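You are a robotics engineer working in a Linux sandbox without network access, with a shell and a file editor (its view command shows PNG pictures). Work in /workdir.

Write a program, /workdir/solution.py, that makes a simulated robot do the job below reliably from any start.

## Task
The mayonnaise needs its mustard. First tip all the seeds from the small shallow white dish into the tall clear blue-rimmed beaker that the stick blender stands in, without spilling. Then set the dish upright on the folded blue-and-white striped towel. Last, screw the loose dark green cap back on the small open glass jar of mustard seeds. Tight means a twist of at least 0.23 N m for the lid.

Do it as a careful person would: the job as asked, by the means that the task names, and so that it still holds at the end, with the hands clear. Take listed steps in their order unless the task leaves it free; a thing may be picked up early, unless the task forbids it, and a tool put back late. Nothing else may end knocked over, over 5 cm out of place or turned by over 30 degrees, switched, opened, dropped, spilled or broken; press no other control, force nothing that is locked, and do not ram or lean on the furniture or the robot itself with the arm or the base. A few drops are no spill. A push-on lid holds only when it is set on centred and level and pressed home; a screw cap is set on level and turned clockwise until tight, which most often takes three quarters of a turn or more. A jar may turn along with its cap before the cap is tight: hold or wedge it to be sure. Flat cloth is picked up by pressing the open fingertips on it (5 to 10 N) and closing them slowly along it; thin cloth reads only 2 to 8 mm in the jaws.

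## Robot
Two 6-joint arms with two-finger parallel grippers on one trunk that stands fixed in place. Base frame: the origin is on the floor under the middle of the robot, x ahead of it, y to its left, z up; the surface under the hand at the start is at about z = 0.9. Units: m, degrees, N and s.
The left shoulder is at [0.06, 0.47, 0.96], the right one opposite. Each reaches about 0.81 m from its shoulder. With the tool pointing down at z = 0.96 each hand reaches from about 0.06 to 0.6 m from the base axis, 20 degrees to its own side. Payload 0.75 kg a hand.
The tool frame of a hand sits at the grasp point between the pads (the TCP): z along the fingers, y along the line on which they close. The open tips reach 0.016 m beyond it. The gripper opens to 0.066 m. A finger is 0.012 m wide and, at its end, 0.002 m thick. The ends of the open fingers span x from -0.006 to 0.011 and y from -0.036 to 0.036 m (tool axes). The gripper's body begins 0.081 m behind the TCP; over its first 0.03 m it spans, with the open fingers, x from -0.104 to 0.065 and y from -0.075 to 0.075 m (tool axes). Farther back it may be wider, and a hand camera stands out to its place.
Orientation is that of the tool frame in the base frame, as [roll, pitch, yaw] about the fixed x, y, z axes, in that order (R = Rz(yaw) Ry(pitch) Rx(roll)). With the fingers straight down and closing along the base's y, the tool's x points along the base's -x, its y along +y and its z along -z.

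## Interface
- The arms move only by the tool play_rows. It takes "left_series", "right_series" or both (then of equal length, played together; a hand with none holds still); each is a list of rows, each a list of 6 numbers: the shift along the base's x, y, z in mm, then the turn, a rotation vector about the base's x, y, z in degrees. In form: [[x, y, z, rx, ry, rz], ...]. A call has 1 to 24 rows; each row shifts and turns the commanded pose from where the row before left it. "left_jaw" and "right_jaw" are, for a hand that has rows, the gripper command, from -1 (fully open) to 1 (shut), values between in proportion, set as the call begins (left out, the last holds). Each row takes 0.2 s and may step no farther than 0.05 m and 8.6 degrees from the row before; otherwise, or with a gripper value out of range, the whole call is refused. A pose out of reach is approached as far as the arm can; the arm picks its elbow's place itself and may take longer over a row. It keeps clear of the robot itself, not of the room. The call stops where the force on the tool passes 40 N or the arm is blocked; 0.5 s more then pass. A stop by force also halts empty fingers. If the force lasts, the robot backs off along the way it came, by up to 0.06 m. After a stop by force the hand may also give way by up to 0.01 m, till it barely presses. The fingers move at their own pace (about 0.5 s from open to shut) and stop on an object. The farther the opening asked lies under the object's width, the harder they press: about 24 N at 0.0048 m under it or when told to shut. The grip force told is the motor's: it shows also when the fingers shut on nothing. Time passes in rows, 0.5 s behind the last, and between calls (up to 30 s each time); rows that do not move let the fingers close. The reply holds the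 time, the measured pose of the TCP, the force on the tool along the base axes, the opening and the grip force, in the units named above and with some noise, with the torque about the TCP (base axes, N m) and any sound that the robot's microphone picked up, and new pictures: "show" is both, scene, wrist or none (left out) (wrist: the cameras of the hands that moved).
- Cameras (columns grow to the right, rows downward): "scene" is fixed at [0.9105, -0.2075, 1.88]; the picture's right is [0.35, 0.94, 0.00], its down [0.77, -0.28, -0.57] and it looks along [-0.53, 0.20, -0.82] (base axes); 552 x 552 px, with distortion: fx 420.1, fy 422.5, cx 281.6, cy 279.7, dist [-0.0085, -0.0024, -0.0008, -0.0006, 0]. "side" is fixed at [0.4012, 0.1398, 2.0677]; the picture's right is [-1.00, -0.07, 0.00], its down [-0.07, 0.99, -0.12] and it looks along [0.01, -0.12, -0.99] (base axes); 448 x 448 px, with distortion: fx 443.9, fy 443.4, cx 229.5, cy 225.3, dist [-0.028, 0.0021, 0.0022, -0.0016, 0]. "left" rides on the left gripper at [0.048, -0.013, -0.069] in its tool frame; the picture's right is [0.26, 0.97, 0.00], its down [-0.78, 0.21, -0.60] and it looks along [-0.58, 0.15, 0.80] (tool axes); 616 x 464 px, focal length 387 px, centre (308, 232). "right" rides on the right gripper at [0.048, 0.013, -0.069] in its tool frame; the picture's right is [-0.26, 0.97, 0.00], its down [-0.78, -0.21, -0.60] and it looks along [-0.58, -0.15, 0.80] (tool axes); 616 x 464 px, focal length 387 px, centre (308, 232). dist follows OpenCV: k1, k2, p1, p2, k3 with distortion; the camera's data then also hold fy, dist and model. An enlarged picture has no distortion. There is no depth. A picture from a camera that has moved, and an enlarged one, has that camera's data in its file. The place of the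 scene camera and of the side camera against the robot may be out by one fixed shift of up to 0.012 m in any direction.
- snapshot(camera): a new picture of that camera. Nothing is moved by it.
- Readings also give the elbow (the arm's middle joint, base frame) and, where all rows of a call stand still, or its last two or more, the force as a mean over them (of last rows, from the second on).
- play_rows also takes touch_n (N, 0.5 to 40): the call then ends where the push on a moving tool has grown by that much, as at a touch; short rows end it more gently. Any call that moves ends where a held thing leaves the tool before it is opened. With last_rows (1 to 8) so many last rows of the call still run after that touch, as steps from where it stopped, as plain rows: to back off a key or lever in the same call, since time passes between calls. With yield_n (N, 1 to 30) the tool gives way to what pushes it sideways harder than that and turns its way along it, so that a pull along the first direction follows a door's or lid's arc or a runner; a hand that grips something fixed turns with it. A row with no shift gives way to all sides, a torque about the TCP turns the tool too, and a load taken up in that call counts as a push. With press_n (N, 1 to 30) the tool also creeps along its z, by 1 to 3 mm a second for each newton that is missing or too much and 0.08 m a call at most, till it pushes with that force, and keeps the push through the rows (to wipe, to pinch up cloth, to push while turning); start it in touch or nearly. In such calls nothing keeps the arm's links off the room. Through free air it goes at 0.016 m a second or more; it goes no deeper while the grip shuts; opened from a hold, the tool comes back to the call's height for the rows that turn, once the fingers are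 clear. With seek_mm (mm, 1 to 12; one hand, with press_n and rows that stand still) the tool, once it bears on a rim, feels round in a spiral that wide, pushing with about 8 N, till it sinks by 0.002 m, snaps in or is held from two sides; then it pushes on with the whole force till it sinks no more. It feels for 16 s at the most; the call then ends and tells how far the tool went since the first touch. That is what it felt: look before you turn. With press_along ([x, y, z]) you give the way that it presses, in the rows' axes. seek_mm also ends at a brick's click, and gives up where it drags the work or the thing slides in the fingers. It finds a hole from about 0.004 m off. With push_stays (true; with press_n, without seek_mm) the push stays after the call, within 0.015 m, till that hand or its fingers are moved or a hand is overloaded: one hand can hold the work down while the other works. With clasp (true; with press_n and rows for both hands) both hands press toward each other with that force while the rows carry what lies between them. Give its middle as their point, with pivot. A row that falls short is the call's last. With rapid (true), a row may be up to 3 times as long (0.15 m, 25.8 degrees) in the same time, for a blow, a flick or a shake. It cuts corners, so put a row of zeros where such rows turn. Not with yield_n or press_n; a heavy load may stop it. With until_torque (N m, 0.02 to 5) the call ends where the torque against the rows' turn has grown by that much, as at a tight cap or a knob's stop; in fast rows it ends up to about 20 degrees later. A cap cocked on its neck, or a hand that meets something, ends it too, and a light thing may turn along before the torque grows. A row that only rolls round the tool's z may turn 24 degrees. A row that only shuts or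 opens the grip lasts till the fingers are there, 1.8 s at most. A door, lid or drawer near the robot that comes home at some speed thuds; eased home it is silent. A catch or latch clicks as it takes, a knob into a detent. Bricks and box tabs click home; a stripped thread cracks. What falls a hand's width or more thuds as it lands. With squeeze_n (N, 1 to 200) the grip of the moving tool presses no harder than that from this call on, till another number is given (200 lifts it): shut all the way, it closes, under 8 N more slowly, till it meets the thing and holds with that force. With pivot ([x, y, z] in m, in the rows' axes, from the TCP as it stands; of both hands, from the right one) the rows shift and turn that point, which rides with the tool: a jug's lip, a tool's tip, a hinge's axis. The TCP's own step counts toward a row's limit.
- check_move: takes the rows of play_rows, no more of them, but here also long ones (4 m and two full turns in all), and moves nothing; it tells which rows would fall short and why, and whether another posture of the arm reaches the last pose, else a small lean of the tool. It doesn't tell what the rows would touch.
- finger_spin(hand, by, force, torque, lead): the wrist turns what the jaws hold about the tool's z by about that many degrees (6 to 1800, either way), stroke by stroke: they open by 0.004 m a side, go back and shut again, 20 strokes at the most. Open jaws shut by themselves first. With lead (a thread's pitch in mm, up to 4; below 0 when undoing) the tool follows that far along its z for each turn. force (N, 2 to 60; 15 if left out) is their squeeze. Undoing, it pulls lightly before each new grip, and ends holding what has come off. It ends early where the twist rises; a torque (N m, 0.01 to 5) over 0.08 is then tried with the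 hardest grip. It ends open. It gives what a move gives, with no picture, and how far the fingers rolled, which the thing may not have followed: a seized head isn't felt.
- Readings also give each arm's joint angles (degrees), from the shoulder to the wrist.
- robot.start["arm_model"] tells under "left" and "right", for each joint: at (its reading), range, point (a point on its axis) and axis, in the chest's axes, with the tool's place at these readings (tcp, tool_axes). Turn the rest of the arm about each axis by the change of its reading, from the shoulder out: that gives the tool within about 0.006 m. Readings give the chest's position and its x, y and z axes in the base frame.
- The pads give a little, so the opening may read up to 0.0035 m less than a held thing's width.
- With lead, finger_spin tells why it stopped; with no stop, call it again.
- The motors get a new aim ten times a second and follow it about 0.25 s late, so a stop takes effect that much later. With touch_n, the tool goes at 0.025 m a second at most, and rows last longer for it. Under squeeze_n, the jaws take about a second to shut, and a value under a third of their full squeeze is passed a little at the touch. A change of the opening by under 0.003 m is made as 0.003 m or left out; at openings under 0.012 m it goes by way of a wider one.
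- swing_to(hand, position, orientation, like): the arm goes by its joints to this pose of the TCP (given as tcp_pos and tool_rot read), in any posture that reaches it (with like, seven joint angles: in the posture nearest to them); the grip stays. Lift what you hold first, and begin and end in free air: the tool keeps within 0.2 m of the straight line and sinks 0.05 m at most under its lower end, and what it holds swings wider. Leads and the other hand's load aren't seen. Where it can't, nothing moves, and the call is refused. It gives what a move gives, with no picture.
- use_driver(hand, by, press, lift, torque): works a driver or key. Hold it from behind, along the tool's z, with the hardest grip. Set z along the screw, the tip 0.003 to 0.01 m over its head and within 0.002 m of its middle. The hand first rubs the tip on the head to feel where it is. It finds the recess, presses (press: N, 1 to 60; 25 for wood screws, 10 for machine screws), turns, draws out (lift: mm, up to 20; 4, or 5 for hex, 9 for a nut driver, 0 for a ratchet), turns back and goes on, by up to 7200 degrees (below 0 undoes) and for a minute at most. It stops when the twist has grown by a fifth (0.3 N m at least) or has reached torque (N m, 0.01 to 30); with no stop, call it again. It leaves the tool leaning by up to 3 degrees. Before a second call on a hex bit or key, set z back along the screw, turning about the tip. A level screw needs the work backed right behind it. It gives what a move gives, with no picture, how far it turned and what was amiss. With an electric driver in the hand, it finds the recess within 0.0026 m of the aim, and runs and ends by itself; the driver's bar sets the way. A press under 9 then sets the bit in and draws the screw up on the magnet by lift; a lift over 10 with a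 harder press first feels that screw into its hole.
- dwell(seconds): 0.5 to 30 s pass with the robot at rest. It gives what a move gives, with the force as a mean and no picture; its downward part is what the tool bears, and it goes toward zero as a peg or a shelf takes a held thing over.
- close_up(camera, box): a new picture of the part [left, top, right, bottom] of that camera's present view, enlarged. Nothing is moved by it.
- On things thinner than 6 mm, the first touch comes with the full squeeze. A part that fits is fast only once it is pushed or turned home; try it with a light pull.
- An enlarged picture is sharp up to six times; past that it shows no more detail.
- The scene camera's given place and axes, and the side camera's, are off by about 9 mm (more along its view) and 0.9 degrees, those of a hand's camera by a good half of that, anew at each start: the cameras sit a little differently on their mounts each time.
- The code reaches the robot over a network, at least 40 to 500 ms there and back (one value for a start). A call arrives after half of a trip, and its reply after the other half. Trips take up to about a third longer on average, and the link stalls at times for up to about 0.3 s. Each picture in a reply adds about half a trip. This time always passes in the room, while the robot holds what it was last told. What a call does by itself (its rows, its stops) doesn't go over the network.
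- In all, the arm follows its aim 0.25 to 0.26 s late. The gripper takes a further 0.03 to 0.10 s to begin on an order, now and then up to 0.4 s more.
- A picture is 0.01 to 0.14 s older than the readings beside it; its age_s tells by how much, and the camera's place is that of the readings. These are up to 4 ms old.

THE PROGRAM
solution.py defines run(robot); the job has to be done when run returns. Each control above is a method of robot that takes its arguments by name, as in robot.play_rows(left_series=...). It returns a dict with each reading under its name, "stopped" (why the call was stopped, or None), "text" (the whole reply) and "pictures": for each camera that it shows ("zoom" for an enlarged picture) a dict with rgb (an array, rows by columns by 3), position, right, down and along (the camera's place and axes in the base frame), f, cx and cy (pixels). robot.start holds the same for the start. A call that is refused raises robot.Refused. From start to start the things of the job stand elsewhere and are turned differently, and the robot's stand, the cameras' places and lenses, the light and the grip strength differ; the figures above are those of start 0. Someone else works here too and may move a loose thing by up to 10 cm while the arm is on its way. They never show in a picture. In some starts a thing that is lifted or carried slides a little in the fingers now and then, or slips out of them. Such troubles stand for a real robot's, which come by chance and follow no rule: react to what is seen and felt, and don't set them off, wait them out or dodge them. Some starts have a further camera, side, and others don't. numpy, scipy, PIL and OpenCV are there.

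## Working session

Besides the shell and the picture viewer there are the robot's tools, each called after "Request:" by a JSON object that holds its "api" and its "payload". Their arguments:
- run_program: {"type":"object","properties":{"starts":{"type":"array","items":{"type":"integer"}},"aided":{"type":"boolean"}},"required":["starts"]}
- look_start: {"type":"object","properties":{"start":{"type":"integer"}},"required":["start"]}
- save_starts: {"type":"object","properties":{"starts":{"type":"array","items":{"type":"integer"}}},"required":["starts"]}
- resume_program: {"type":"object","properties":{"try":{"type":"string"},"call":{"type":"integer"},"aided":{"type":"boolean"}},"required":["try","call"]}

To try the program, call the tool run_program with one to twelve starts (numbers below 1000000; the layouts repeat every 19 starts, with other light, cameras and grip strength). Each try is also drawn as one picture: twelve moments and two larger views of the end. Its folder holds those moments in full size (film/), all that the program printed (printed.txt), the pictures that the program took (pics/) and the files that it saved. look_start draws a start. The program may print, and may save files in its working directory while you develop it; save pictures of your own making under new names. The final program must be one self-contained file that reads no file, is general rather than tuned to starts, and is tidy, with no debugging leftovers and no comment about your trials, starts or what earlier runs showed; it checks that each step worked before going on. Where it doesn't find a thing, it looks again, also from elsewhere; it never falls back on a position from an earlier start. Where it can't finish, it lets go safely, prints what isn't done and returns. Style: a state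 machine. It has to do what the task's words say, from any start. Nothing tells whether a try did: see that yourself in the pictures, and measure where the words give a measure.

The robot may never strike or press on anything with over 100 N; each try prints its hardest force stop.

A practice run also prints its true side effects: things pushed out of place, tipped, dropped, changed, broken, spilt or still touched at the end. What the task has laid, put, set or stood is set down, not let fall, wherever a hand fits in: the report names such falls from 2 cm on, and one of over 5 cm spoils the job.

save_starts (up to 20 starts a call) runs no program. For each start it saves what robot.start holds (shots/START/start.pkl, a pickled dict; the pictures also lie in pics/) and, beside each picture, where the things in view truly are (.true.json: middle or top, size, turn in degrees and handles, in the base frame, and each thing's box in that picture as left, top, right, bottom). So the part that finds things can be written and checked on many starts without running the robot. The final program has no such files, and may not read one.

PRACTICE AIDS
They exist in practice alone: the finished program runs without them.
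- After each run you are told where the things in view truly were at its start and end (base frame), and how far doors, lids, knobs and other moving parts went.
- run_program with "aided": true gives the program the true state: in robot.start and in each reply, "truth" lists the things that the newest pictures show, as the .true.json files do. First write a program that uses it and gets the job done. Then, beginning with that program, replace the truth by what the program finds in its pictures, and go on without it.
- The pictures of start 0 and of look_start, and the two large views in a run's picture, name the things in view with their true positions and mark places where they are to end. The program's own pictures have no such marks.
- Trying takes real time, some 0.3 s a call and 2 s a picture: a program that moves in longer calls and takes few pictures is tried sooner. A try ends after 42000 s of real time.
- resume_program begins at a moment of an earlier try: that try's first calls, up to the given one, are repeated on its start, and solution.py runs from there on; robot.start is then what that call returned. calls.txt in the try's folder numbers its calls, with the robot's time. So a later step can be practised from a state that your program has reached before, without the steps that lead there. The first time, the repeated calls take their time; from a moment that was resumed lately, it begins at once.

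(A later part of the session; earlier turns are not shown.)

```bash
cd /workdir && cat src/10_geometry.py src/15_kinematics.py src/20_view.py
```

```text
import collections
import enum
import itertools

import cv2
import numpy as np
from scipy.ndimage import gaussian_filter1d
from scipy.optimize import least_squares
from scipy.spatial.transform import Rotation

# --------------------------------------------------------------------------------------
# Geometry. A pose is a 4 x 4 matrix; lengths are in metres and angles in degrees.
# --------------------------------------------------------------------------------------

X, Y, UP = np.eye(3)
COUNTER_Z = 0.9


def norm(v):
    return np.linalg.norm(v, axis=-1)


def unit(v):
    v = np.asarray(v, float)
    return v / np.maximum(norm(v), 1e-12)[..., None]


def heading(azimuth):
    a = np.radians(azimuth)
    return np.stack([np.cos(a), np.sin(a), np.zeros_like(a)], -1)


def azimuth_of(v):
    return np.degrees(np.arctan2(v[1], v[0]))


def wrapped(angle):
    return (angle + 180.0) % 360.0 - 180.0


def turn(vector):
    return cv2.Rodrigues(np.radians(np.asarray(vector, float)))[0]


def turn_vector(rot):
    return Rotation.from_matrix(rot).as_rotvec(degrees=True)


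def angle_between(a, b):
    return np.degrees(np.arctan2(norm(np.cross(a, b)), np.dot(a, b)))


def turn_onto(a, b):
    """The shortest rotation that takes direction a to direction b."""
    return turn(unit(np.cross(a, b)) * angle_between(a, b))


def pose(place=(0, 0, 0), rot=np.eye(3)):
    result = np.zeros(np.broadcast_shapes(np.shape(place)[:-1], np.shape(rot)[:-2]) + (4, 4))
    result[..., :3, :3], result[..., :3, 3], result[..., 3, 3] = rot, place, 1
    return result


def inverse(frame):
    return pose(-frame[:3, :3].T @ frame[:3, 3], frame[:3, :3].T)


def apply(frame, points):
    return np.asarray(points) @ frame[:3, :3].T + frame[:3, 3]


def shifted(frame, shift):
    return pose(shift) @ frame


def turned_about(frame, point, rot):
    return pose(point - rot @ point, rot) @ frame


def nudged(frame, change):
    """The pose shifted by change[:3] and turned on the spot by change[3:]."""
    return pose(frame[:3, 3] + change[:3], turn(change[3:]) @ frame[:3, :3])


def change_between(a, b):
    return np.r_[b[:3, 3] - a[:3, 3], turn_vector(b[:3, :3] @ a[:3, :3].T)]


def straight(a, b, step=0.03, step_angle=7.0):
    """Poses on the straight way from a (left out) to b."""
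    change = change_between(a, b)
    count = int(np.ceil(max(norm(change[:3]) / step, norm(change[3:]) / step_angle, 1)))
    return [nudged(a, change * k / count) for k in range(1, count + 1)]


def ring(radius, height, count=48):
    return radius * heading(np.arange(count) * 360.0 / count) + height * UP


# --------------------------------------------------------------------------------------
# Kinematics. Joints: waist, shoulder, elbow, forearm roll, wrist pitch, tool roll.
# --------------------------------------------------------------------------------------

HANDS = ("left", "right")
OTHER = {"left": "right", "right": "left"}
SHOULDER = {"left": np.array([0.06, 0.47, 0.96]), "right": np.array([0.06, -0.47, 0.96])}
JOINT_SENSE = {"left": np.array([-1, 1, 1, -1, 1, -1]), "right": np.ones(6)}
UPPER_ARM, FOREARM, WRIST_TO_TCP = np.array([0.05955, 0.0, 0.3]), 0.3, 0.1998
TOOL_AT_REST = np.array([[0.0, 0, 1], [0, 1, 0], [-1, 0, 0]])
# The joints' ranges, less a reserve; the elbow is kept from straightening.
JOINT_LOW = np.array([-120.0, -70, 27, -166, -98, -166])
JOINT_HIGH = np.array([120.0, 67, 160, 166, 121, 166])
FULL_OPENING = 0.066


def about(axis, angle):
    """Rotation matrices about the x, y or z axis (0, 1, 2), one for each angle."""
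    angle = np.radians(angle)
    i, j = (axis + 1) % 3, (axis + 2) % 3
    rot = np.zeros(np.shape(angle) + (3, 3))
    rot[..., axis, axis] = 1
    rot[..., i, i] = rot[..., j, j] = np.cos(angle)
    rot[..., j, i], rot[..., i, j] = np.sin(angle), -np.sin(angle)
    return rot


def elbow_place(hand, q):
    return SHOULDER[hand] + about(2, q[..., 0]) @ about(1, q[..., 1]) @ UPPER_ARM


def tool_pose(hand, q):
    forearm = about(2, q[..., 0]) @ about(1, q[..., 1] + q[..., 2] - 90)
    tool = forearm @ about(0, q[..., 3]) @ about(1, q[..., 4]) @ about(0, q[..., 5])
    place = elbow_place(hand, q) + FOREARM * forearm[..., 0] + WRIST_TO_TCP * tool[..., 0]
    return pose(place, tool @ TOOL_AT_REST)


def tool_slopes(hand, q):
    """How the tool's pose changes with each joint, per degree."""
    here = tool_pose(hand, q)
    return np.column_stack([change_between(here, there) for there in tool_pose(hand, q + 0.1 * np.eye(6))]) * 10


def pointing(azimuth, dip, roll=0.0):
    """Tool axes with the fingers toward that azimuth, so far below level, rolled about themselves."""
    return about(2, azimuth) @ about(1, dip) @ about(0, roll) @ TOOL_AT_REST


def postures(hand, tool):
    """Both postures that reach each tool pose, along a new first axis; NaN where out of reach."""
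    wrist = tool[..., :3, 3] - WRIST_TO_TCP * tool[..., :3, 2] - SHOULDER[hand]
    span, upper = norm(wrist), norm(UPPER_ARM)
    span = np.where(span < upper + FOREARM, span, np.nan)
    crook = np.arctan2(UPPER_ARM[0], UPPER_ARM[2])
    waist = np.degrees(np.arctan2(wrist[..., 1], wrist[..., 0]))
    shoulder = np.degrees(np.arctan2(norm(wrist[..., :2]), wrist[..., 2]) - crook
                          - np.arccos(np.clip((upper ** 2 + span ** 2 - FOREARM ** 2) / (2 * upper * span), -1, 1)))
    elbow = np.degrees(np.arccos(np.clip((span ** 2 - upper ** 2 - FOREARM ** 2) / (2 * upper * FOREARM), -1, 1))
                       + crook)
    m = about(1, 90 - shoulder - elbow) @ about(2, -waist) @ tool[..., :3, :3] @ TOOL_AT_REST.T
    return np.array([np.stack([waist, shoulder, elbow,
                               np.degrees(np.arctan2(s * m[..., 1, 0], -s * m[..., 2, 0])),
                               s * np.degrees(np.arccos(np.clip(m[..., 0, 0], -1, 1))),
                               np.degrees(np.arctan2(s * m[..., 0, 1], s * m[..., 0, 2]))], -1) for s in (1, -1)])


def in_range(q):
    return np.all((q >= JOINT_LOW) & (q <= JOINT_HIGH), axis=-1)


def strain(q):
    """How awkward a posture is: 0 at ease, about 1 close to a stop or a singularity, infinite beyond."""
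    spare = np.minimum(q - JOINT_LOW, JOINT_HIGH - q).min(-1)
    cost = np.clip(1 - spare / 12, 0, 1) ** 2 + 2 * np.clip(1 - np.abs(q[..., 4]) / 22, 0, 1) ** 2
    return np.where(in_range(q), cost, np.inf)


def joint_path(hand, q, tools, reserve=0.0):
    """Postures through these tool poses, on from q without a jump; None if the arm can't follow."""
    path = []
    for pair in postures(hand, np.array(tools)).swapaxes(0, 1):
        jumps = np.abs(pair - q).max(1)
        if not jumps.min() < 40:
            return None
        q = pair[jumps.argmin()]
        path.append(q)
    path, spare = np.array(path), 3.0 - reserve
    return path if np.all((path >= JOINT_LOW - spare) & (path <= JOINT_HIGH + spare)) else None


def joint_line(a, b, step=3.0):
    count = int(np.ceil(np.abs((b - a) / [1, 1, 1, 2, 2, 2]).max() / step)) + 1
    return np.linspace(a, b, count + 1)[1:]


# --------------------------------------------------------------------------------------
# Pictures
# --------------------------------------------------------------------------------------


def blurred(image, sigma):
    return cv2.GaussianBlur(image, (0, 0), sigma)


def sampled(image, pixels):
    pixels = np.asarray(pixels, np.float32)
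    flat = pixels.reshape(-1, pixels.shape[-2], 2)
    values = cv2.remap(image, flat, None, cv2.INTER_LINEAR, borderMode=cv2.BORDER_REPLICATE)
    return values.reshape(pixels.shape[:-1] + image.shape[2:])


class View:
    """A picture with its camera and its colour channels, balanced on the white counter."""

    def __init__(self, picture, camera=None):
        self.camera = camera
        self.joints_read = None
        axes = np.column_stack([picture["right"], picture["down"], picture["along"]])
        self.given = pose(picture["position"], Rotation.from_matrix(axes).as_matrix())
        self.frame = self.given
        self.focal = np.array([picture["f"], picture.get("fy", picture["f"])], float)
        self.centre = np.array([picture["cx"], picture["cy"]], float) - 0.5
        self.dist = picture.get("dist")
        rgb = np.asarray(picture["rgb"], np.float32)
        self.size = np.array(rgb.shape[1::-1])
        few = rgb[::4, ::4].reshape(-1, 3)
        pale = few[few.min(1) >= 0.7 * np.percentile(few.min(1), 95)]
        unclipped = pale[pale.max(1) < 250]
        cast = np.median(unclipped if len(unclipped) > 200 else pale, axis=0) + 1
        self.colour = rgb / cast * cast.mean() / max(float(np.median(pale)), 120.0)
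        self.grey = self.colour.mean(2)
        red, green, blue = cv2.split(self.colour)
        self.teal = (0.6 * green + 0.4 * blue - red) - 1.2 * np.abs(green - blue)
        self.amber = np.minimum(red - blue, 3 * np.minimum(red - green, green - blue))
        self.blue = blue - np.maximum(red, green)
        self.free = np.pad(np.ones(self.size[::-1] - 6, np.float32), 3)

    def project(self, points):
        local = apply(inverse(self.frame), points)
        xy = local[..., :2] / np.maximum(local[..., 2:], 0.005)
        return (xy + self._bend(xy)) * self.focal + self.centre

    def rays(self, pixels):
        xy = (np.asarray(pixels, float) - self.centre) / self.focal
        xy = xy - self._bend(xy - self._bend(xy))
        return unit(np.concatenate([xy, np.ones_like(xy[..., :1])], -1) @ self.frame[:3, :3].T)

    def at_height(self, pixels, z):
        rays = self.rays(pixels)
        return self.frame[:3, 3] + rays * (z - self.frame[2, 3]) / np.minimum(rays[..., 2:], -1e-3)

    def scale_at(self, point):
        """Pixels to the metre at that point."""
        return self.focal[0] / max((point - self.frame[:3, 3]) @ self.frame[:3, 2], 0.02)

    def hide(self, polygon, margin=5):
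        """Leave a part of the picture out of all fits."""
        corners = np.clip(np.round(polygon), -1e4, 1e4).astype(np.int32).reshape(-1, 2)
        cv2.fillPoly(self.free, [corners], 0.0)
        cv2.polylines(self.free, [corners], True, 0.0, 2 * margin)

    def hide_balls(self, body):
        for ball in body[apply(inverse(self.frame), body[:, :3])[:, 2] > 0.04]:
            radius = ball[3] * self.scale_at(ball[:3])
            self.hide(self.project(ball[:3]) + ring(radius, 0, 12)[:, :2])

    def _bend(self, xy):
        if self.dist is None:
            return 0.0
        k1, k2, p1, p2, k3 = self.dist
        x, y = np.clip(xy[..., 0], -1.2, 1.2), np.clip(xy[..., 1], -1.2, 1.2)
        r2 = x * x + y * y
        radial = r2 * (k1 + r2 * (k2 + r2 * k3))
        return np.stack([x * radial + 2 * p1 * x * y + p2 * (r2 + 2 * x * x),
                         y * radial + 2 * p2 * x * y + p1 * (r2 + 2 * y * y)], -1)


def across(image, pixels, normals, offsets):
    """The image along each normal, averaged a little along the edge."""
    places = pixels[:, None] + offsets[:, None] * normals[:, None]
    along = normals[:, None, ::-1] * [1, -1]
    return np.mean([sampled(image, places + k * along) for k in (-1.5, 0, 1.5)], axis=0)


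def peaks(response, offsets):
    """Where each row of the response is highest, finer than its steps, and how high it is."""
    rows = np.arange(len(response))
    best = response[:, 1:-1].argmax(1) + 1
    before, top, after = (response[rows, best + k] for k in (-1, 0, 1))
    fine = 0.5 * (before - after) / np.minimum(before - 2 * top + after, -1e-9)
    return offsets[best] + np.clip(fine, -1, 1) * (offsets[1] - offsets[0]), top
```

```bash
cd /workdir && cat src/30_outline.py src/35_handcam.py src/40_finders.py
```

```text
# --------------------------------------------------------------------------------------
# Outline fitting: the pose of a round thing of known size from one picture
# --------------------------------------------------------------------------------------


class Edge(enum.IntEnum):
    OUTER = 0       # the outermost edge of any colour
    TEAL = 1        # dark green inside
    AMBER = 2       # mustard-coloured inside
    BRIGHTER = 3    # brighter outside than inside
    DARKER = 4      # darker outside than inside
    BLUE_LINE = 5   # a thin blue line


class Shape:
    """A solid of revolution: convex parts as (profile, edge), lines as (radius, height, edge, arc)."""

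    def __init__(self, radius, height, parts=(), lines=()):
        self.radius, self.height, self.lines = radius, height, lines
        self.parts = [(np.vstack([ring(r, z, 72) for r, z in profile]), edge) for profile, edge in parts]

    def body(self, frame, count=24):
        return apply(frame, np.vstack([ring(self.radius, z, count) for z in (0, self.height)]))

    def outline(self, view, frame):
        """Points of the outline in the thing's own frame, their normals in the picture, their edges."""
        spacing = self.radius / 14 * view.scale_at(frame[:3, 3])
        hulls, pieces = [], []
        for cloud, _ in self.parts:
            pixels = view.project(apply(frame, cloud)).astype(np.float32)
            order = cv2.convexHull(pixels, returnPoints=False).ravel()
            order = np.r_[order, order[0]]
            hulls.append((cloud[order], pixels[order]))
        for (corners, pixels), (_, edge) in zip(hulls, self.parts):
            steps = np.diff(pixels, axis=0)
            lengths = np.r_[0, np.cumsum(norm(steps))]
            at = np.linspace(0, lengths[-1], int(np.clip(lengths[-1] / spacing, 30, 200)), endpoint=False)
            points = np.column_stack([np.interp(at, lengths, c) for c in corners.T])
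            normals = unit(steps[np.searchsorted(lengths[:-1], at, "right") - 1])[:, ::-1] * [1, -1]
            others = [hull for _, hull in hulls if hull is not pixels]
            bare = [all(cv2.pointPolygonTest(hull, tuple(p), False) < 0 for hull in others)
                    for p in view.project(apply(frame, points))]
            pieces.append((points[bare], normals[bare], edge))
        eye = apply(inverse(frame), view.frame[:3, 3])
        for radius, height, edge, arc in self.lines:
            points = ring(radius, height, 80)
            pixels = view.project(apply(frame, points))
            normals = unit(np.roll(pixels, -1, 0) - np.roll(pixels, 1, 0))[:, ::-1] * [1, -1]
            normals *= np.sign(np.sum(normals * (pixels - pixels.mean(0))))
            facing = points[:, :2] @ eye[:2] / radius - radius > 0.1 * norm(eye)
            shown = {"all": np.full(80, True), "top": np.full(80, eye[2] > height), "near": facing,
                     "near top": facing & (eye[2] > height)}[arc]
            pieces.append((points[shown], normals[shown], edge))
        return (np.vstack([p for p, _, _ in pieces]), np.vstack([n for _, n, _ in pieces]),
                np.concatenate([np.full(len(p), edge) for p, _, edge in pieces]))


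def edge_channel(view, edge):
    """The channel that grows outward across this kind of edge, and a slope that counts as clear."""
    if edge == Edge.TEAL:
        return view.colour[..., 0] - np.maximum(view.teal, 0), 0.025
    if edge == Edge.AMBER:
        return -np.maximum(view.amber, 0), 0.015
    if edge == Edge.BRIGHTER:
        return view.grey, 0.008
    return -view.grey, 0.006


def edge_field(view, edge, sigma):
    """Two layers whose mix, by an outline's normal, tells how well the edge shows at each pixel."""
    def slopes(image):
        image = 1.3 * (blurred(image, sigma) - blurred(image, 4 * sigma))
        return cv2.Sobel(image, -1, 1, 0) * sigma / 8, cv2.Sobel(image, -1, 0, 1) * sigma / 8

    if edge == Edge.BLUE_LINE:
        line = np.tanh((blurred(view.blue, sigma) - blurred(view.blue, 6 * sigma)) / 0.04)
        return line, 0 * line
    if edge == Edge.OUTER:
        gx, gy = slopes(view.colour)
        power = (gx * gx + gy * gy).mean(2) + 0.008 ** 2
        return (gx * gx - gy * gy).mean(2) / power, (2 * gx * gy).mean(2) / power
    channel, clear = edge_channel(view, edge)
    gx, gy = slopes(channel)
    power = np.hypot(gx, gy) + clear
    return gx / power, gy / power


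def edge_mix(edge, normal):
    if edge == Edge.BLUE_LINE:
        return 1.0, 0.0
    if edge == Edge.OUTER:
        return normal[0] ** 2 - normal[1] ** 2, 2 * normal[0] * normal[1]
    return normal


def edge_response(view, edge, pixels, normals, offsets, millimetre):
    """How clearly the edge shows at each offset along each normal; 1 is just clear."""
    def smooth(values, sigma):
        return gaussian_filter1d(values, sigma / (offsets[1] - offsets[0]), axis=1, mode="nearest")

    if edge == Edge.BLUE_LINE:
        blue = across(view.blue, pixels, normals, offsets)
        return (smooth(blue, max(1.0 * millimetre, 0.7)) - smooth(blue, max(3 * millimetre, 2))) / 0.012
    sigma = max(0.6, (0.4 if edge == Edge.BRIGHTER else 0.15) * millimetre)
    channel, clear = (view.colour, 0.008) if edge == Edge.OUTER else edge_channel(view, edge)
    slope = np.gradient(smooth(across(channel, pixels, normals, offsets), sigma), offsets, axis=1)
    slope *= max(sigma, 1.0) / clear
    if edge != Edge.OUTER:
        return slope
    strength = np.sqrt((slope ** 2).mean(2))
    first, last = (np.array([1.2 + 1.5 * sigma, 3.5 + 3 * sigma]) / (offsets[1] - offsets[0])).astype(int)
    padded = np.pad(strength, ((0, 0), (0, last)), mode="edge")
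    beyond = np.max([padded[:, k:k + len(offsets)] for k in range(first, last + 1)], axis=0)
    return strength / (0.7 + 0.6 * beyond)


class Fit:
    """A fitted pose with the share of the outline that is in view and the share of that which matches."""

    def __init__(self, frame, match, shown, information):
        self.frame, self.match, self.shown, self.information = frame, match, shown, information
        self.place, self.axis = frame[:3, 3], frame[:3, 2]


def refined(view, shape, frame, prior, spread, reaches=(3.0, 2.0, 1.2, 0.7, 0.7)):
    """Pull the outline onto the edges nearby; reaches are in millimetres at the thing."""
    millimetre = view.scale_at(apply(frame, shape.height * 0.7 * UP)) / 1000
    probes = np.diag([1e-4] * 3 + [0.05] * 3)
    for reach in reaches:
        reach = max(reach * millimetre, 1.5 * reach + 0.5)
        offsets = np.arange(-2 * reach - 3, 2 * reach + 8, 0.5)
        points, normals, edges = shape.outline(view, frame)
        pixels = view.project(apply(frame, points))
        found, strength = np.zeros((2, len(points)))
        for edge in np.unique(edges):
            these = edges == edge
            response = edge_response(view, edge, pixels[these], normals[these], offsets, millimetre)
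            crest = (response >= np.roll(response, 1, 1)) & (response >= np.roll(response, -1, 1))
            merit = crest * np.sqrt(np.maximum(response, 0)) * np.exp(-0.5 * (offsets / reach) ** 2)
            beside = np.abs(offsets - offsets[merit.argmax(1), None]) < 0.6
            found[these], strength[these] = peaks(response * beside, offsets)
        targets = pixels + normals * found[:, None]
        free = sampled(view.free, pixels) > 0.5
        trust = free * np.clip(strength - 0.5, 0, 1)

        def misses(trial):
            return np.sum((view.project(apply(trial, points)) - targets) * normals, axis=1)

        for _ in range(3):
            miss = misses(frame)
            slopes = np.column_stack([(misses(nudged(frame, p)) - miss) / p.sum() for p in probes])
            weights = trust / (1 + (miss / (0.5 * reach)) ** 2) ** 2 / max(1.5, 0.6 * millimetre) ** 2
            information = slopes.T @ (slopes * weights[:, None])
            pull = slopes.T @ (weights * miss) + change_between(prior, frame) / spread ** 2
            frame = nudged(frame, -np.linalg.solve(information + np.diag(spread ** -2.0), pull))
    close = np.abs(misses(frame)) < max(0.9, shape.radius * 22 * millimetre)
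    return Fit(frame, np.sum(trust * close) / max(free.sum(), 1), free.mean(), information)


def fitted(view, shape, guess, doubt=0.02, lean=4.0):
    """The best pose of the shape within about doubt (m) and lean (degrees) of the guess."""
    eye = view.frame[:3, 3]
    middle = apply(guess, shape.height * 0.7 * UP)
    scale = view.scale_at(middle)
    stride = max(1, int(round(scale * shape.radius / 30)))
    reach = int(np.clip(doubt * scale / stride, 4, 60))
    pad = 2 * reach + 1
    fields = {}
    for edge in np.unique(shape.outline(view, guess)[2]):
        layers = edge_field(view, edge, max(1.0, 0.0003 * scale))
        fields[edge] = [np.pad(blurred(f * view.free, stride)[::stride, ::stride], pad) for f in layers]
    sight = unit(middle - eye)
    sideways = unit(np.cross(sight, guess[:3, 2] + 1e-3 * X))
    depths = max(1, round(min(doubt / norm(middle - eye), 0.25) / 0.05))
    leans = 5.0 * np.arange(-int(lean / 4), int(lean / 4) + 1)
    candidates = []
    for depth, nod, roll in itertools.product(range(-depths, depths + 1), leans, leans):
        trial = turned_about(guess, middle, turn(nod * sideways + roll * sight))
        trial = shifted(trial, (middle - eye) * (1.05 ** depth - 1))
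        points, normals, edges = shape.outline(view, trial)
        cells = np.round(view.project(apply(trial, points)) / stride).astype(int) + pad - reach
        score = np.zeros((pad, pad), np.float32)
        for (u, v), normal, edge in zip(cells.tolist(), normals.tolist(), edges.tolist()):
            for layer, weight in zip(fields.get(edge, ()), edge_mix(edge, normal)):
                if 0 <= u <= layer.shape[1] - pad and 0 <= v <= layer.shape[0] - pad:
                    score += weight * layer[v:v + pad, u:u + pad]
        shift = (np.array(np.unravel_index(score.argmax(), score.shape))[::-1] - reach) * stride
        aside = (view.rays(view.project(middle) + shift) - sight) * norm(middle - eye) * 1.05 ** depth
        candidates.append((score.max() / len(points), shifted(trial, aside)))
    candidates.sort(key=lambda c: -c[0])
    spread = np.array([doubt] * 3 + [lean] * 3)
    fits = [refined(view, shape, trial, guess, spread) for _, trial in candidates[:4]]
    return max(fits, key=lambda fit: fit.match * np.sqrt(fit.shown))


SHAPES = {
    "cap": Shape(0.0195, 0.018, [([(0.01936, 0.0), (0.0186, 0.0165), (0.0176, 0.018)], Edge.TEAL)],
                 [(0.018, 0.0168, Edge.DARKER, "near top")]),
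    "dish": Shape(0.0425, 0.03, [([(0.0236, 0.0), (0.0327, 0.008), (0.0392, 0.017), (0.0425, 0.0275),
                                   (0.0415, 0.0294)], Edge.OUTER)],
                  [(0.0398, 0.0296, Edge.BRIGHTER, "top")]),
    "jar": Shape(0.0215, 0.1, [([(0.0197, 0.0), (0.0216, 0.003), (0.0214, 0.073), (0.0194, 0.078)], Edge.OUTER),
                               ([(0.0175, 0.08), (0.0171, 0.0985), (0.0163, 0.0998)], Edge.OUTER)],
                 [(0.0211, 0.0039, Edge.AMBER, "near")]),
    "beaker": Shape(0.053, 0.154, lines=[(0.0519, 0.153, Edge.BLUE_LINE, "all")]),
}


# --------------------------------------------------------------------------------------
# The hand cameras' true places on the tools, from the fingers' outlines
# --------------------------------------------------------------------------------------

# Corners along a finger's outline, in tool axes, with y counted outward from the jaw's face.
FINGER_OUTLINE = np.array([[12.65, 9.87, -4.0], [8.98, 0.31, 15.76], [-0.95, -0.12, 14.7],
                           [-13.35, 3.28, -20.0]]) / 1000
FINGER_REACH = {"left": 0.0011, "right": -0.0011}


def finger_outline(hand, side, width):
    return (FINGER_OUTLINE + [0, width / 2, FINGER_REACH[hand]]) * [1, side, 1]


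def hide_fingers(view, hand, tool, width):
    for side in (-1, 1):
        back, tip, heel, inner = view.project(apply(tool, finger_outline(hand, side, width)))
        outward, downward = 900 * unit(back - tip), 900 * unit(inner - heel)
        view.hide([tip + outward, tip, heel, heel + downward, heel + downward + outward])


def camera_mount(hand, nominal, shots):
    """The camera's pose in the tool frame from (view, opening) pairs, and the share of edges found."""
    spread = np.array([0.003, 0.003, 0.004, 0.3, 0.3, 0.3])
    shares = [np.linspace(0.08, 0.92, 14), np.linspace(0.25, 0.75, 6), np.linspace(0.08, 0.92, 20)]

    def outline(view, width, change):
        view.frame = nudged(nominal, change)
        pixels, normals = [], []
        for side in (-1, 1):
            corners = view.project(finger_outline(hand, side, width))
            for a, b, share in zip(corners, corners[1:], shares):
                pixels.append(a + share[:, None] * (b - a))
                normals.append(np.tile(unit(b - a)[::-1] * [-side, side], (len(share), 1)))
        return np.vstack(pixels), np.vstack(normals)

    change = np.zeros(6)
    for reach in (55, 25, 8, 3):
        offsets, edges = np.arange(-reach, reach + 0.1, 0.5), []
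        for view, width in shots:
            pixels, normals = outline(view, width, change)
            grey = across(blurred(view.grey, 0.8), pixels, normals, offsets)
            found, strength = peaks(np.gradient(grey, axis=1), offsets)
            edges.append((pixels + normals * found[:, None], strength > 0.035))

        def misses(scaled):
            result = [scaled]
            for (view, width), (targets, clear) in zip(shots, edges):
                pixels, normals = outline(view, width, scaled * spread)
                result.append(np.sum((pixels - targets) * normals, axis=1)[clear] / 0.5)
            return np.concatenate(result)

        solution = least_squares(misses, change / spread, loss="cauchy", f_scale=max(3, reach / 2))
        change = solution.x * spread
    return nudged(nominal, change), np.sum(np.abs(solution.fun[6:]) < 2) / (80 * len(shots))


# --------------------------------------------------------------------------------------
# Finding things by their colours, on a plan of the counter drawn from one picture
# --------------------------------------------------------------------------------------

PLAN_STEP = 0.002
PLAN = np.stack(np.meshgrid(np.arange(0.15, 0.95, PLAN_STEP), np.arange(-0.62, 0.66, PLAN_STEP)), -1)
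TOWEL_SIDE, TOWEL_HEIGHT = 0.161, 0.016
# The blender leans out over the beaker's rim: (distance from the beaker's axis, height, radius).
BLENDER = np.array([(0.040, 0.15, 0.009), (0.044, 0.165, 0.009)]
                   + [(0.058 + 0.25 * (z - 0.19), z, 0.031) for z in np.arange(0.19, 0.37, 0.02)])


def ramp(values, low, high):
    return np.clip((values - low) / (high - low), 0, 1).astype(np.float32)


def telltale(view, name):
    """From 0 to 1 for each pixel: how much it has the colour that gives the thing away."""
    level = view.grey + 0.3
    if name == "cap":
        return ramp(view.teal / level, 0.04, 0.12)
    if name == "jar":
        return ramp(view.amber / level, 0.12, 0.25)
    if name == "dish":
        tinted = np.maximum(np.maximum(view.teal, view.blue), 0.5 * view.amber) / level
        return ramp(blurred(view.grey, 0.8), 0.68, 0.52) * ramp(blurred(tinted, 1.5), 0.15, 0.09)
    if name == "beaker":
        return ramp(view.blue / level, 0.015, 0.1)
    return ramp(view.blue / level, 0.08, 0.18)


# The telltale patch of each thing: (its height, radii that it fills, radii that it leaves bare).
PATCHES = {
    "cap": (0.012, (0, 0.017), [(0.03, 0.045)]),
    "jar": (0.068, (0, 0.016), [(0.035, 0.05)]),
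    "dish": (0.008, (0, 0.018), [(0.031, 0.042)]),
    "beaker": (0.153, (0.0495, 0.0545), [(0.038, 0.046), (0.058, 0.066)]),
    "towel": (TOWEL_HEIGHT, (0, 0.075), [(0.12, 0.135)]),
}


def on_plan(view, image, z, plan=PLAN):
    pixels = view.project(np.concatenate([plan, np.full(plan.shape[:2] + (1,), z)], -1))
    return sampled(image * view.free, pixels)


def likely_places(view, name, counter_z, count=3):
    """The places on the counter where the picture most suggests the thing, best first."""
    height, filled, bare = PATCHES[name]
    cells = int(bare[-1][1] / PLAN_STEP)
    radii = np.hypot(*np.mgrid[-cells:cells + 1, -cells:cells + 1]) * PLAN_STEP
    inside = (radii >= filled[0]) & (radii <= filled[1])
    outside = np.any([(radii >= a) & (radii <= b) for a, b in bare], axis=0)
    score = cv2.filter2D(on_plan(view, telltale(view, name), counter_z + height), -1,
                         inside / inside.sum() - outside / outside.sum())
    places = []
    while len(places) < count and score.max() > 0.12:
        best = PLAN[np.unravel_index(score.argmax(), score.shape)]
        places.append(np.r_[best, counter_z])
        score[norm(PLAN - best) < 1.5 * bare[-1][1]] = 0
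    return places


def colour_share(view, name, frame):
    """How much of its telltale patch a thing in this pose shows."""
    height, (inner, outer), _ = PATCHES[name]
    patch = np.vstack([ring(r, height) for r in np.linspace(inner, outer, 6)[1:-1]])
    pixels = view.project(apply(frame, patch))
    free = sampled(view.free, pixels)
    return np.sum(sampled(telltale(view, name), pixels) * free) / max(free.sum(), 1)


def towel_fit(view, guess):
    """The square that covers most blue stripes and least bare counter; hidden parts count for nothing."""
    span = np.arange(-0.24, 0.24, PLAN_STEP)
    plan = np.stack(np.meshgrid(span, span), -1) + guess[:2]
    z = guess[2] + TOWEL_HEIGHT / 2
    blue = on_plan(view, telltale(view, "towel"), z, plan)
    cloth = cv2.morphologyEx(blue, cv2.MORPH_CLOSE, cv2.getStructuringElement(cv2.MORPH_ELLIPSE, (11, 11)))
    known = np.maximum(on_plan(view, ramp(view.grey, 0.45, 0.6), z, plan), cloth)
    evidence = cloth - known * (1 - cloth)
    grid = np.mgrid[-60:61, -60:61].transpose(1, 2, 0)[..., ::-1] * PLAN_STEP
    best = None
    for yaw in range(0, 90, 5):
        square = (np.abs(grid @ about(2, yaw)[:2, :2]).max(2) < TOWEL_SIDE / 2).astype(np.float32)
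        square /= square.sum()
        score = cv2.filter2D(evidence, -1, square, borderType=cv2.BORDER_CONSTANT) - 0.05 * norm(plan - guess[:2])
        if best is None or score.max() > best[0].max():
            best = score, square
    score, square = best
    cell = np.unravel_index(score.argmax(), score.shape)
    shown, covered, striped = (cv2.filter2D(layer, -1, square)[cell] for layer in (known, cloth, blue))
    alike = plan[score > score.max() - 0.02]
    information = np.zeros((6, 6))
    information[:2, :2] = np.linalg.inv(np.cov(alike.T, bias=True) + 0.005 ** 2 * np.eye(2))
    match = covered / max(shown, 0.01) * (0.4 < striped / max(covered, 0.01) < 0.93)
    return Fit(pose(np.r_[alike.mean(0), guess[2]]), match, shown, information)


def blender_spheres(beaker, azimuth):
    centres = beaker + BLENDER[:, :1] * heading(azimuth) + BLENDER[:, 1:2] * UP
    return centres, BLENDER[:, 2]


def blender_votes(view, beaker, azimuths):
    """For each way that the blender might lean, how dark the picture is where its body would be."""
    dark = ramp(view.grey, 0.55, 0.35) - 0.5
    votes = []
    for azimuth in azimuths:
        body = blender_spheres(beaker, azimuth)[0][3:, None] + ring(0.022, 0, 12)
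        votes.append(sampled(dark * view.free, view.project(body)).mean())
    return np.array(votes)
```

```bash
cd /workdir && cat src/50_world.py src/60_room.py src/65_arm.py src/70_eyes.py
```

```text
# --------------------------------------------------------------------------------------
# What is known: one Kalman filter over the joints' and cameras' errors and the things' places
# --------------------------------------------------------------------------------------

THINGS = ("dish", "jar", "cap", "beaker", "towel")
TILT_DOUBT = {"dish": 1.0, "jar": 0.5, "cap": 2.0, "beaker": 0.8, "towel": 30.0}


class World:
    def __init__(self):
        camera = [0.008] * 3 + [0.55] * 3
        joints = [0.8, 0.4, 0.4, 2.5, 1.5, 2.5]
        blocks = {"left": joints, "right": joints, "scene": camera, "side": camera, "counter": [0.004]}
        blocks.update({name: [1.0, 1.0] for name in THINGS})
        ends = np.cumsum([len(doubts) for doubts in blocks.values()])
        self.part = {key: slice(end - len(blocks[key]), end) for key, end in zip(blocks, ends)}
        self.state = np.zeros(ends[-1])
        self.doubt = np.diag(np.concatenate(list(blocks.values())) ** 2)
        self.mount = {}
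        self.frames = {}
        self.free_depth = 0.0
        self.leans = np.arange(-180.0, 180.0, 4.0)
        self.lean_votes = np.zeros(len(self.leans))
        for hand in HANDS:
            # However the joints err, the fingertips lie within some millimetres of their reading.
            working = pose(SHOULDER[hand] + 0.5 * X, pointing(0, 90))
            slopes = tool_slopes(hand, postures(hand, working)[0])[:3] / 0.004
            block = self.part[hand]
            self.doubt[block, block] = np.linalg.inv(np.linalg.inv(self.doubt[block, block]) + slopes.T @ slopes)

    @property
    def counter_z(self):
        return COUNTER_Z + self.state[self.part["counter"]][0]

    @property
    def blender_azimuth(self):
        return self.leans[gaussian_filter1d(self.lean_votes, 2, mode="wrap").argmax()]

    def place(self, name):
        return self.frames[name][:3, 3].copy()

    def support(self, place):
        """How far above the counter a thing stands at that place."""
        on_towel = "towel" in self.frames and norm((place - self.place("towel"))[:2]) < TOWEL_SIDE / 2
        return TOWEL_HEIGHT * on_towel

    def joint_errors(self, hand):
        return self.state[self.part[hand]]

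    def camera_frame(self, view, state=None):
        errors = (self.state if state is None else state)[self.part[view.camera]]
        if view.camera in HANDS:
            return tool_pose(view.camera, view.joints_read + errors) @ self.mount[view.camera]
        return nudged(view.given, errors)

    def set_moved(self, name, frame):
        self.frames[name] = frame
        self.doubt = self._loosened(name)

    def take_in(self, name, view, fit, raised=0.0):
        """Learn from a sighting of a thing that stands upright; False if it can't be that."""
        seen = inverse(view.frame) @ fit.frame

        def misses(state):
            frame = self.camera_frame(view, state) @ seen
            foot = np.r_[state[self.part[name]], COUNTER_Z + raised + state[self.part["counter"]]]
            return np.r_[frame[:3, 3] - foot, np.degrees([-frame[1, 2], frame[0, 2]])]

        miss = misses(self.state)
        slopes = np.column_stack([(misses(self.state + d) - miss) * 1e4 for d in 1e-4 * np.eye(len(self.state))])
        noise = self._noise(name, view, fit, raised)
        stayed, moved = (miss @ np.linalg.solve(slopes @ doubt @ slopes.T + noise, miss)
                         for doubt in (self.doubt, self._loosened(name)))
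        if moved > 30:
            return False
        if stayed > moved + 11:
            self.doubt = self._loosened(name)
        gain = self.doubt @ slopes.T @ np.linalg.inv(slopes @ self.doubt @ slopes.T + noise * max(1, moved / 6))
        self.state = self.state - gain @ miss
        self.doubt = self.doubt - gain @ slopes @ self.doubt
        self.doubt = (self.doubt + self.doubt.T) / 2
        view.frame = self.camera_frame(view)
        self.frames[name] = pose(np.r_[self.state[self.part[name]], self.counter_z + raised])
        if name != "beaker":
            self.free_depth = max(self.free_depth, self.place(name)[0] + 0.09)
        return True

    def _loosened(self, name):
        doubt = self.doubt.copy()
        doubt[self.part[name], self.part[name]] += np.eye(2)
        return doubt

    @staticmethod
    def _noise(name, view, fit, raised):
        vague = np.diag(np.array([0.2, 0.2, 0.2, 30, 30, 1]) ** -2.0)
        noise = np.linalg.inv(fit.information + vague)[:5, :5]
        height = PATCHES[name][0]
        sight = fit.place + height * UP - view.frame[:3, 3]
        wobble = 0.3 if view.camera in HANDS else 0.03
        tilt = TILT_DOUBT[name] + 3 * (raised > 0)
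        sources = [np.r_[0.012 * sight, 0, 0], np.r_[0, 0, 0.003 * (raised > 0), 0, 0]]
        for axis in np.eye(3):
            sources += [np.r_[0.0007 * axis, 0, 0],
                        wobble * np.r_[np.radians(np.cross(axis, sight)), axis[:2]],
                        tilt * np.r_[np.radians(np.cross(axis, -height * UP)), axis[:2]]]
        return noise + np.array(sources).T @ np.array(sources)


# --------------------------------------------------------------------------------------
# Clearance. Bodies are sets of balls, each a row of x, y, z and radius.
# --------------------------------------------------------------------------------------

# A finger in tool axes, with y counted outward from the jaw's face.
FINGER_BALLS = np.array([(4, 3, 11, 6), (3, 5, -3, 10), (1, 10, -23, 16), (0, 16, -46, 22), (0, 16, -66, 23)]) / 1000
PALM_BALLS = np.array([(x, y, -101, 22) for x in (-15, 15) for y in (-55, -20, 20, 55)]
                      + [(x, y, z, 15) for x, z in ((-96, -111), (-78, -119)) for y in (-10, 10)]
                      + [(-50, 0, -130, 24), (0, 0, -140, 35), (0, 0, -190, 38)]) / 1000
CAMERA_BALL = {"left": (0.052, -0.014, -0.075, 0.016), "right": (0.052, 0.014, -0.075, 0.016)}
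FOOTPRINT = {"dish": (0.043, 0.03), "jar": (0.022, 0.104), "cap": (0.02, 0.018), "beaker": (0.056, 0.155),
             "towel": (0.1, TOWEL_HEIGHT)}
CLUTTER_HEIGHT = 0.12

Load = collections.namedtuple("Load", "name frame")    # a held thing and its pose in the tool frame


def balls(centres, radius):
    return np.concatenate([centres, np.broadcast_to(radius, centres.shape[:-1])[..., None]], -1)


LOAD_BALLS = {"dish": np.vstack([balls(ring(0.035, 0.022, 16), 0.009), balls(ring(0.02, 0.009, 8), 0.01)]),
              "jar": balls(np.outer([0.022, 0.05, 0.082], UP), 0.023),
              "cap": balls(ring(0.01, 0.009, 6), 0.01)}


def hand_balls(hand, width, load=None):
    """The hand with what it holds, in tool axes."""
    finger = FINGER_BALLS + [0, width / 2, 0, 0]
    parts = [finger, finger * [1, -1, 1, 1], PALM_BALLS, CAMERA_BALL[hand]]
    if load is not None:
        name, frame = load
        parts.append(balls(apply(frame, LOAD_BALLS[name][:, :3]), LOAD_BALLS[name][:, 3]))
    return np.vstack(parts)


def arm_balls(hand, q, body):
    """The hand's body and the forearm, for each posture."""
    tool, elbow = tool_pose(hand, q), elbow_place(hand, q)[..., None, :]
    centres = body[:, :3] @ tool[..., :3, :3].swapaxes(-1, -2) + tool[..., None, :3, 3]
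    wrist = tool[..., None, :3, 3] - WRIST_TO_TCP * tool[..., None, :3, 2]
    forearm = elbow + np.linspace(0, 0.85, 7)[:, None] * (wrist - elbow)
    return np.concatenate([balls(centres, body[:, 3]), balls(forearm, 0.04)], -2)


class Room:
    """What one arm has to keep clear of. Behind the things of the job the counter counts as crowded."""

    def __init__(self, world, hand, body, other_arm, ignore=()):
        self.hand, self.body, self.floor, self.back = hand, body, world.counter_z, world.free_depth
        standing = {name: (*world.place(name)[:2], *FOOTPRINT[name]) for name in world.frames}
        self.posts = np.array([post for name, post in standing.items() if name not in ignore]).reshape(-1, 4)
        self.balls = other_arm
        if "beaker" in standing:
            self.balls = np.vstack([other_arm, balls(*blender_spheres(world.place("beaker"), world.blender_azimuth))])

    def clearance(self, q):
        """The smallest gap round the arm in each posture. The counter's height is known best."""
        mine = arm_balls(self.hand, q, self.body)
        height = mine[..., 2] - self.floor
        gaps = np.minimum(height + 0.008, self._gap(self.back - mine[..., 0], height - CLUTTER_HEIGHT))
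        for x, y, radius, top in self.posts:
            gaps = np.minimum(gaps, self._gap(np.hypot(mine[..., 0] - x, mine[..., 1] - y) - radius, height - top))
        for ball in self.balls:
            gaps = np.minimum(gaps, norm(mine[..., :3] - ball[:3]) - ball[3])
        return (gaps - mine[..., 3]).min(-1)

    def cost(self, q, least=0.006):
        """Strain and nearness for each posture; infinite where it is out of reach or too near."""
        cost = strain(q)
        reached = np.isfinite(cost)
        gap = self.clearance(q[reached])
        cost[reached] += np.where(gap > least, 4 * np.exp((least - gap) / 0.008), np.inf)
        return cost

    def route(self, start, goal):
        """A way through free air by the joints, raised as far as needed; None if there is none."""
        ends = self.clearance(np.array([start, goal]))
        best, best_gap = None, -0.012
        for rise, fall in sorted(itertools.product((0, 7, 14, 24, 36), repeat=2), key=sum):
            over = [start - rise * np.eye(6)[1], goal - fall * np.eye(6)[1]]
            path = np.vstack([joint_line(a, b) for a, b in zip([start] + over, over + [goal]) if np.any(a != b)]
                             or [goal])
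            tips = tool_pose(self.hand, path)[:, :3, 3]
            along = np.r_[0, np.cumsum(norm(np.diff(tips, axis=0)))]
            wanted = np.minimum(np.minimum(ends[0] + 0.15 * along, ends[1] + 0.15 * (along[-1] - along)), 0.035)
            gap = (self.clearance(path) - wanted).min()
            if gap > -0.003:
                return path
            if gap > best_gap:
                best, best_gap = path, gap
        return best

    @staticmethod
    def _gap(beside, above):
        return np.hypot(np.maximum(beside, 0), np.maximum(above, 0)) + np.minimum(np.maximum(beside, above), 0)


# --------------------------------------------------------------------------------------
# Moving an arm. Paths are planned in the joints, so that their friction can be made up for.
# --------------------------------------------------------------------------------------

SLACK = np.array([0.12, 0.82, 0.30, 0.10, 0.13, 0.08])    # how far a joint trails its aim
JITTER = np.array([0.07, 0.09, 0.12, 0.2, 0.15, 0.25])    # errors too small to be corrected
STILL = [0.0] * 6


class Trouble(Exception):
    """A step did not go as planned."""


class Link:
    """The robot with its latest readings."""

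    def __init__(self, robot):
        self.robot, self.readings = robot, robot.start

    def call(self, control, **arguments):
        try:
            reply = getattr(self.robot, control)(**arguments)
        except self.robot.Refused as refusal:
            raise Trouble(f"{control} was refused: {refusal}") from refusal
        if "left_tcp_pos" in reply:
            self.readings = reply
        return reply


def joints_near(hand, q, tool):
    """The posture close to q that puts the tool exactly there."""
    weights = np.array([1000, 1000, 1000, 3, 3, 3.0])
    slopes = tool_slopes(hand, q) * weights[:, None]
    miss = change_between(tool_pose(hand, q), tool) * weights
    return q + np.linalg.solve(slopes.T @ slopes + 0.3 * np.eye(6), slopes.T @ miss)


def paced(hand, path, step):
    """The path in even rows of at most that length, with shorter ones at both ends."""
    tools = tool_pose(hand, path)
    changes = np.array([change_between(a, b) for a, b in zip(tools, tools[1:])])
    rows = np.max([norm(changes[:, :3]), norm(changes[:, 3:]) / 200, np.abs(np.diff(path, axis=0)).max(1) / 270],
                  axis=0) / step
    along = np.r_[0, np.cumsum(rows + 1e-9)]
    shares = np.r_[0, 0.4, np.ones(int(along[-1] + 0.2)), 0.4].cumsum()
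    return np.column_stack([np.interp(shares / shares[-1] * along[-1], along, joint) for joint in path.T])


class Arm:
    def __init__(self, hand, link, world):
        self.hand, self.link, self.world = hand, link, world
        self.aim = self.rest = self.joints_read
        self.trailing = np.zeros(6)
        self.load = None

    def reading(self, name):
        return np.array(self.link.readings[f"{self.hand}_{name}"])

    @property
    def tool_read(self):
        return pose(self.reading("tcp_pos"), Rotation.from_euler("xyz", self.reading("tool_rot"), True).as_matrix())

    @property
    def joints_read(self):
        rough = np.delete(self.reading("joint angles"), 2) * JOINT_SENSE[self.hand]
        return joints_near(self.hand, rough, self.tool_read)

    @property
    def joints(self):
        return self.joints_read + self.world.joint_errors(self.hand)

    @property
    def tool(self):
        return tool_pose(self.hand, self.joints)

    @property
    def width(self):
        return float(self.reading("width"))

    def balls(self):
        return arm_balls(self.hand, self.joints, hand_balls(self.hand, self.width, self.load))

    def play(self, rows, opening=None, **options):
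        if opening is not None:
            options[f"{self.hand}_jaw"] = float(np.clip(1 - 2 * opening / FULL_OPENING, -1, 1))
        return self.link.call("play_rows", **{f"{self.hand}_series": rows}, **options)

    def set_jaws(self, opening, **options):
        self.play([STILL] * 6, opening, **options)

    def lose_aim(self):
        """After the robot has moved the aim by itself, all that is known is where the arm stands."""
        self.aim, self.trailing = self.joints_read, np.zeros(6)

    def follow(self, path, step=0.03, pause=2, **options):
        """Go through these postures. A stop is trouble unless the options ask for one; then it is returned."""
        rows = []
        for move in np.diff(paced(self.hand, np.vstack([self.joints, path]), step), axis=0):
            taken_up = (np.sign(move) - self.trailing) * ramp(np.abs(move), 0.01, 0.03)
            before = tool_pose(self.hand, self.aim)
            self.aim, self.trailing = self.aim + move + taken_up * SLACK, self.trailing + taken_up
            row = change_between(before, tool_pose(self.hand, self.aim)) * [1000, 1000, 1000, 1, 1, 1]
            parts = int(max(norm(row[:3]) / 49, norm(row[3:]) / 8.4)) + 1
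            rows += [(row / parts).tolist()] * parts
        rows += [STILL] * pause
        for first in range(0, len(rows), 24):
            stopped = self.play(rows[first:first + 24], **options)["stopped"]
            if stopped:
                self.lose_aim()
                if "touch_n" in options or "until_torque" in options:
                    return stopped
                raise Trouble(f"the {self.hand} arm was stopped: {stopped}")
        return None

    def settle(self, q, within, tries=6):
        """Creep up on the posture until the tool is that close to its place."""
        for _ in range(tries):
            miss = change_between(self.tool, tool_pose(self.hand, q))
            if norm(miss[:3]) < within and norm(miss[3:]) < 500 * within:
                return
            self.follow([np.where(np.abs(q - self.joints) > JITTER, q, self.joints)], 0.01, pause=3)

    def path_through(self, tools):
        path = joint_path(self.hand, self.joints, tools)
        if path is None:
            raise Trouble(f"the {self.hand} arm can't reach that far")
        return path

    def move(self, tool, step=0.02, within=0.004, tries=6):
        """Take the tool straight to this pose."""
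        path = self.path_through(straight(self.tool, tool, 0.008, 3.0))
        self.follow(path, step)
        self.settle(path[-1], within, tries)

    def travel(self, room, q, within=0.004):
        """Take the arm through free air to this posture."""
        path = room.route(self.joints, q)
        if path is None:
            raise Trouble(f"the {self.hand} arm has no free way")
        self.follow(path)
        self.settle(q, within)


# --------------------------------------------------------------------------------------
# Looking
# --------------------------------------------------------------------------------------

LEAST_COLOUR = {"dish": 0.3, "jar": 0.25, "cap": 0.5, "beaker": 0.15, "towel": 0.0}


class Eyes:
    def __init__(self, link, world, arms):
        self.link, self.world, self.arms = link, world, arms
        views = {camera: View(picture, camera) for camera, picture in link.readings["pictures"].items()}
        self.fixed = {camera: views[camera] for camera in ("scene", "side") if camera in views}
        self.nominal = {hand: inverse(arms[hand].tool_read) @ views[hand].given for hand in HANDS}
        self.dish_is_empty = False

    def calibrate(self, arm):
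        shots = []
        for opening in (0.05, FULL_OPENING):
            arm.set_jaws(opening, show="wrist")
            shots.append((View(self.link.readings["pictures"][arm.hand]), arm.width))
        mount, share = camera_mount(arm.hand, self.nominal[arm.hand], shots)
        self.world.mount[arm.hand] = mount
        return share

    def view(self, camera, box=None):
        """A new picture, with the camera where it truly is and the robot masked out."""
        if box is None:
            view = View(self.link.call("snapshot", camera=camera)["pictures"][camera], camera)
        else:
            view = View(self.link.call("close_up", camera=camera, box=box)["pictures"]["zoom"], camera)
        if camera in HANDS:
            tool_read = view.given @ inverse(self.nominal[camera])
            view.joints_read = joints_near(camera, self.arms[camera].joints_read, tool_read)
        view.frame = self.world.camera_frame(view)
        for hand, arm in self.arms.items():
            if hand == camera:
                hide_fingers(view, hand, self.tool_of(view), arm.width)
            else:
                view.hide_balls(arm.balls())
        return view

    def tool_of(self, view):
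        return view.frame @ inverse(self.world.mount[view.camera])

    def enlarged(self, camera, point, radius):
        """The part of a fixed camera's view round that point; None if it lies outside."""
        whole = self.fixed[camera]
        whole.frame = self.world.camera_frame(whole)
        middle = whole.project(point)
        if np.any(middle < 5) or np.any(middle > whole.size - 5):
            return None
        half = int(np.clip(radius * whole.scale_at(point), whole.size[0] / 12, whole.size[1] / 3))
        middle = np.clip(middle.astype(int), half, whole.size - half)
        return self.view(camera, np.r_[middle - half, middle + half].tolist())

    def sighted(self, name, view, guess, doubt):
        """Whether the view shows the thing standing near the guess. The world learns from it."""
        raised = self.world.support(guess) if name == "dish" else 0.0
        if name == "towel":
            fit = towel_fit(view, guess)
        else:
            fit = fitted(view, SHAPES[name], pose([*guess[:2], self.world.counter_z + raised]), doubt)
        coloured = (name == "dish" and self.dish_is_empty) or colour_share(view, name, fit.frame) >= LEAST_COLOUR[name]
        if not (coloured and fit.match > 0.6 and fit.shown > 0.4 and self.world.take_in(name, view, fit, raised)):
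            return False
        if name == "beaker":
            self.world.lean_votes += blender_votes(view, self.world.place(name), self.world.leans)
        return True

    def guesses(self, name, view):
        """Where to look for the thing: where it was last, then where its colours show."""
        places = likely_places(view, name, self.world.counter_z, 5)
        if name not in self.world.frames:
            return places
        last = self.world.place(name)
        return [last] + [place for place in places if 0.015 < norm(place - last) < 0.2]

    def spot(self, name, cameras=1):
        """Look for the thing with the fixed cameras, until so many of them have seen it."""
        seen = 0
        for camera in self.fixed:
            whole = self.view(camera)
            for guess in self.guesses(name, whole)[:1 if seen else None]:
                radius, height = FOOTPRINT[name]
                view = whole if name == "towel" else self.enlarged(camera, guess + 0.7 * height * UP, 0.06 + radius)
                if view is not None and self.sighted(name, view, guess, 0.035):
                    seen += 1
                    break
            if seen == cameras:
                break
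        return seen > 0

    def glance(self, arm, name, doubt=0.025):
        """Look for the thing with the hand's camera, from where the hand is."""
        view = self.view(arm.hand)
        if arm.load is not None and arm.load.name != name:
            outline = view.project(SHAPES[arm.load.name].body(self.tool_of(view) @ arm.load.frame))
            view.hide(cv2.convexHull(outline.astype(np.float32)))
        return any(self.sighted(name, view, guess, doubt) for guess in self.guesses(name, view))

    def load_seen(self, arm, view=None):
        """Find anew how the held thing sits in the fingers; False if it doesn't show there."""
        view = view or self.view(arm.hand)
        tool = self.tool_of(view)
        for doubt, lean in ((0.005, 4.0), (0.012, 12.0)):
            fit = fitted(view, SHAPES[arm.load.name], tool @ arm.load.frame, doubt, lean)
            if fit.match > 0.7 and fit.shown > 0.25:
                arm.load = Load(arm.load.name, inverse(tool) @ fit.frame)
                return True
        return False
```

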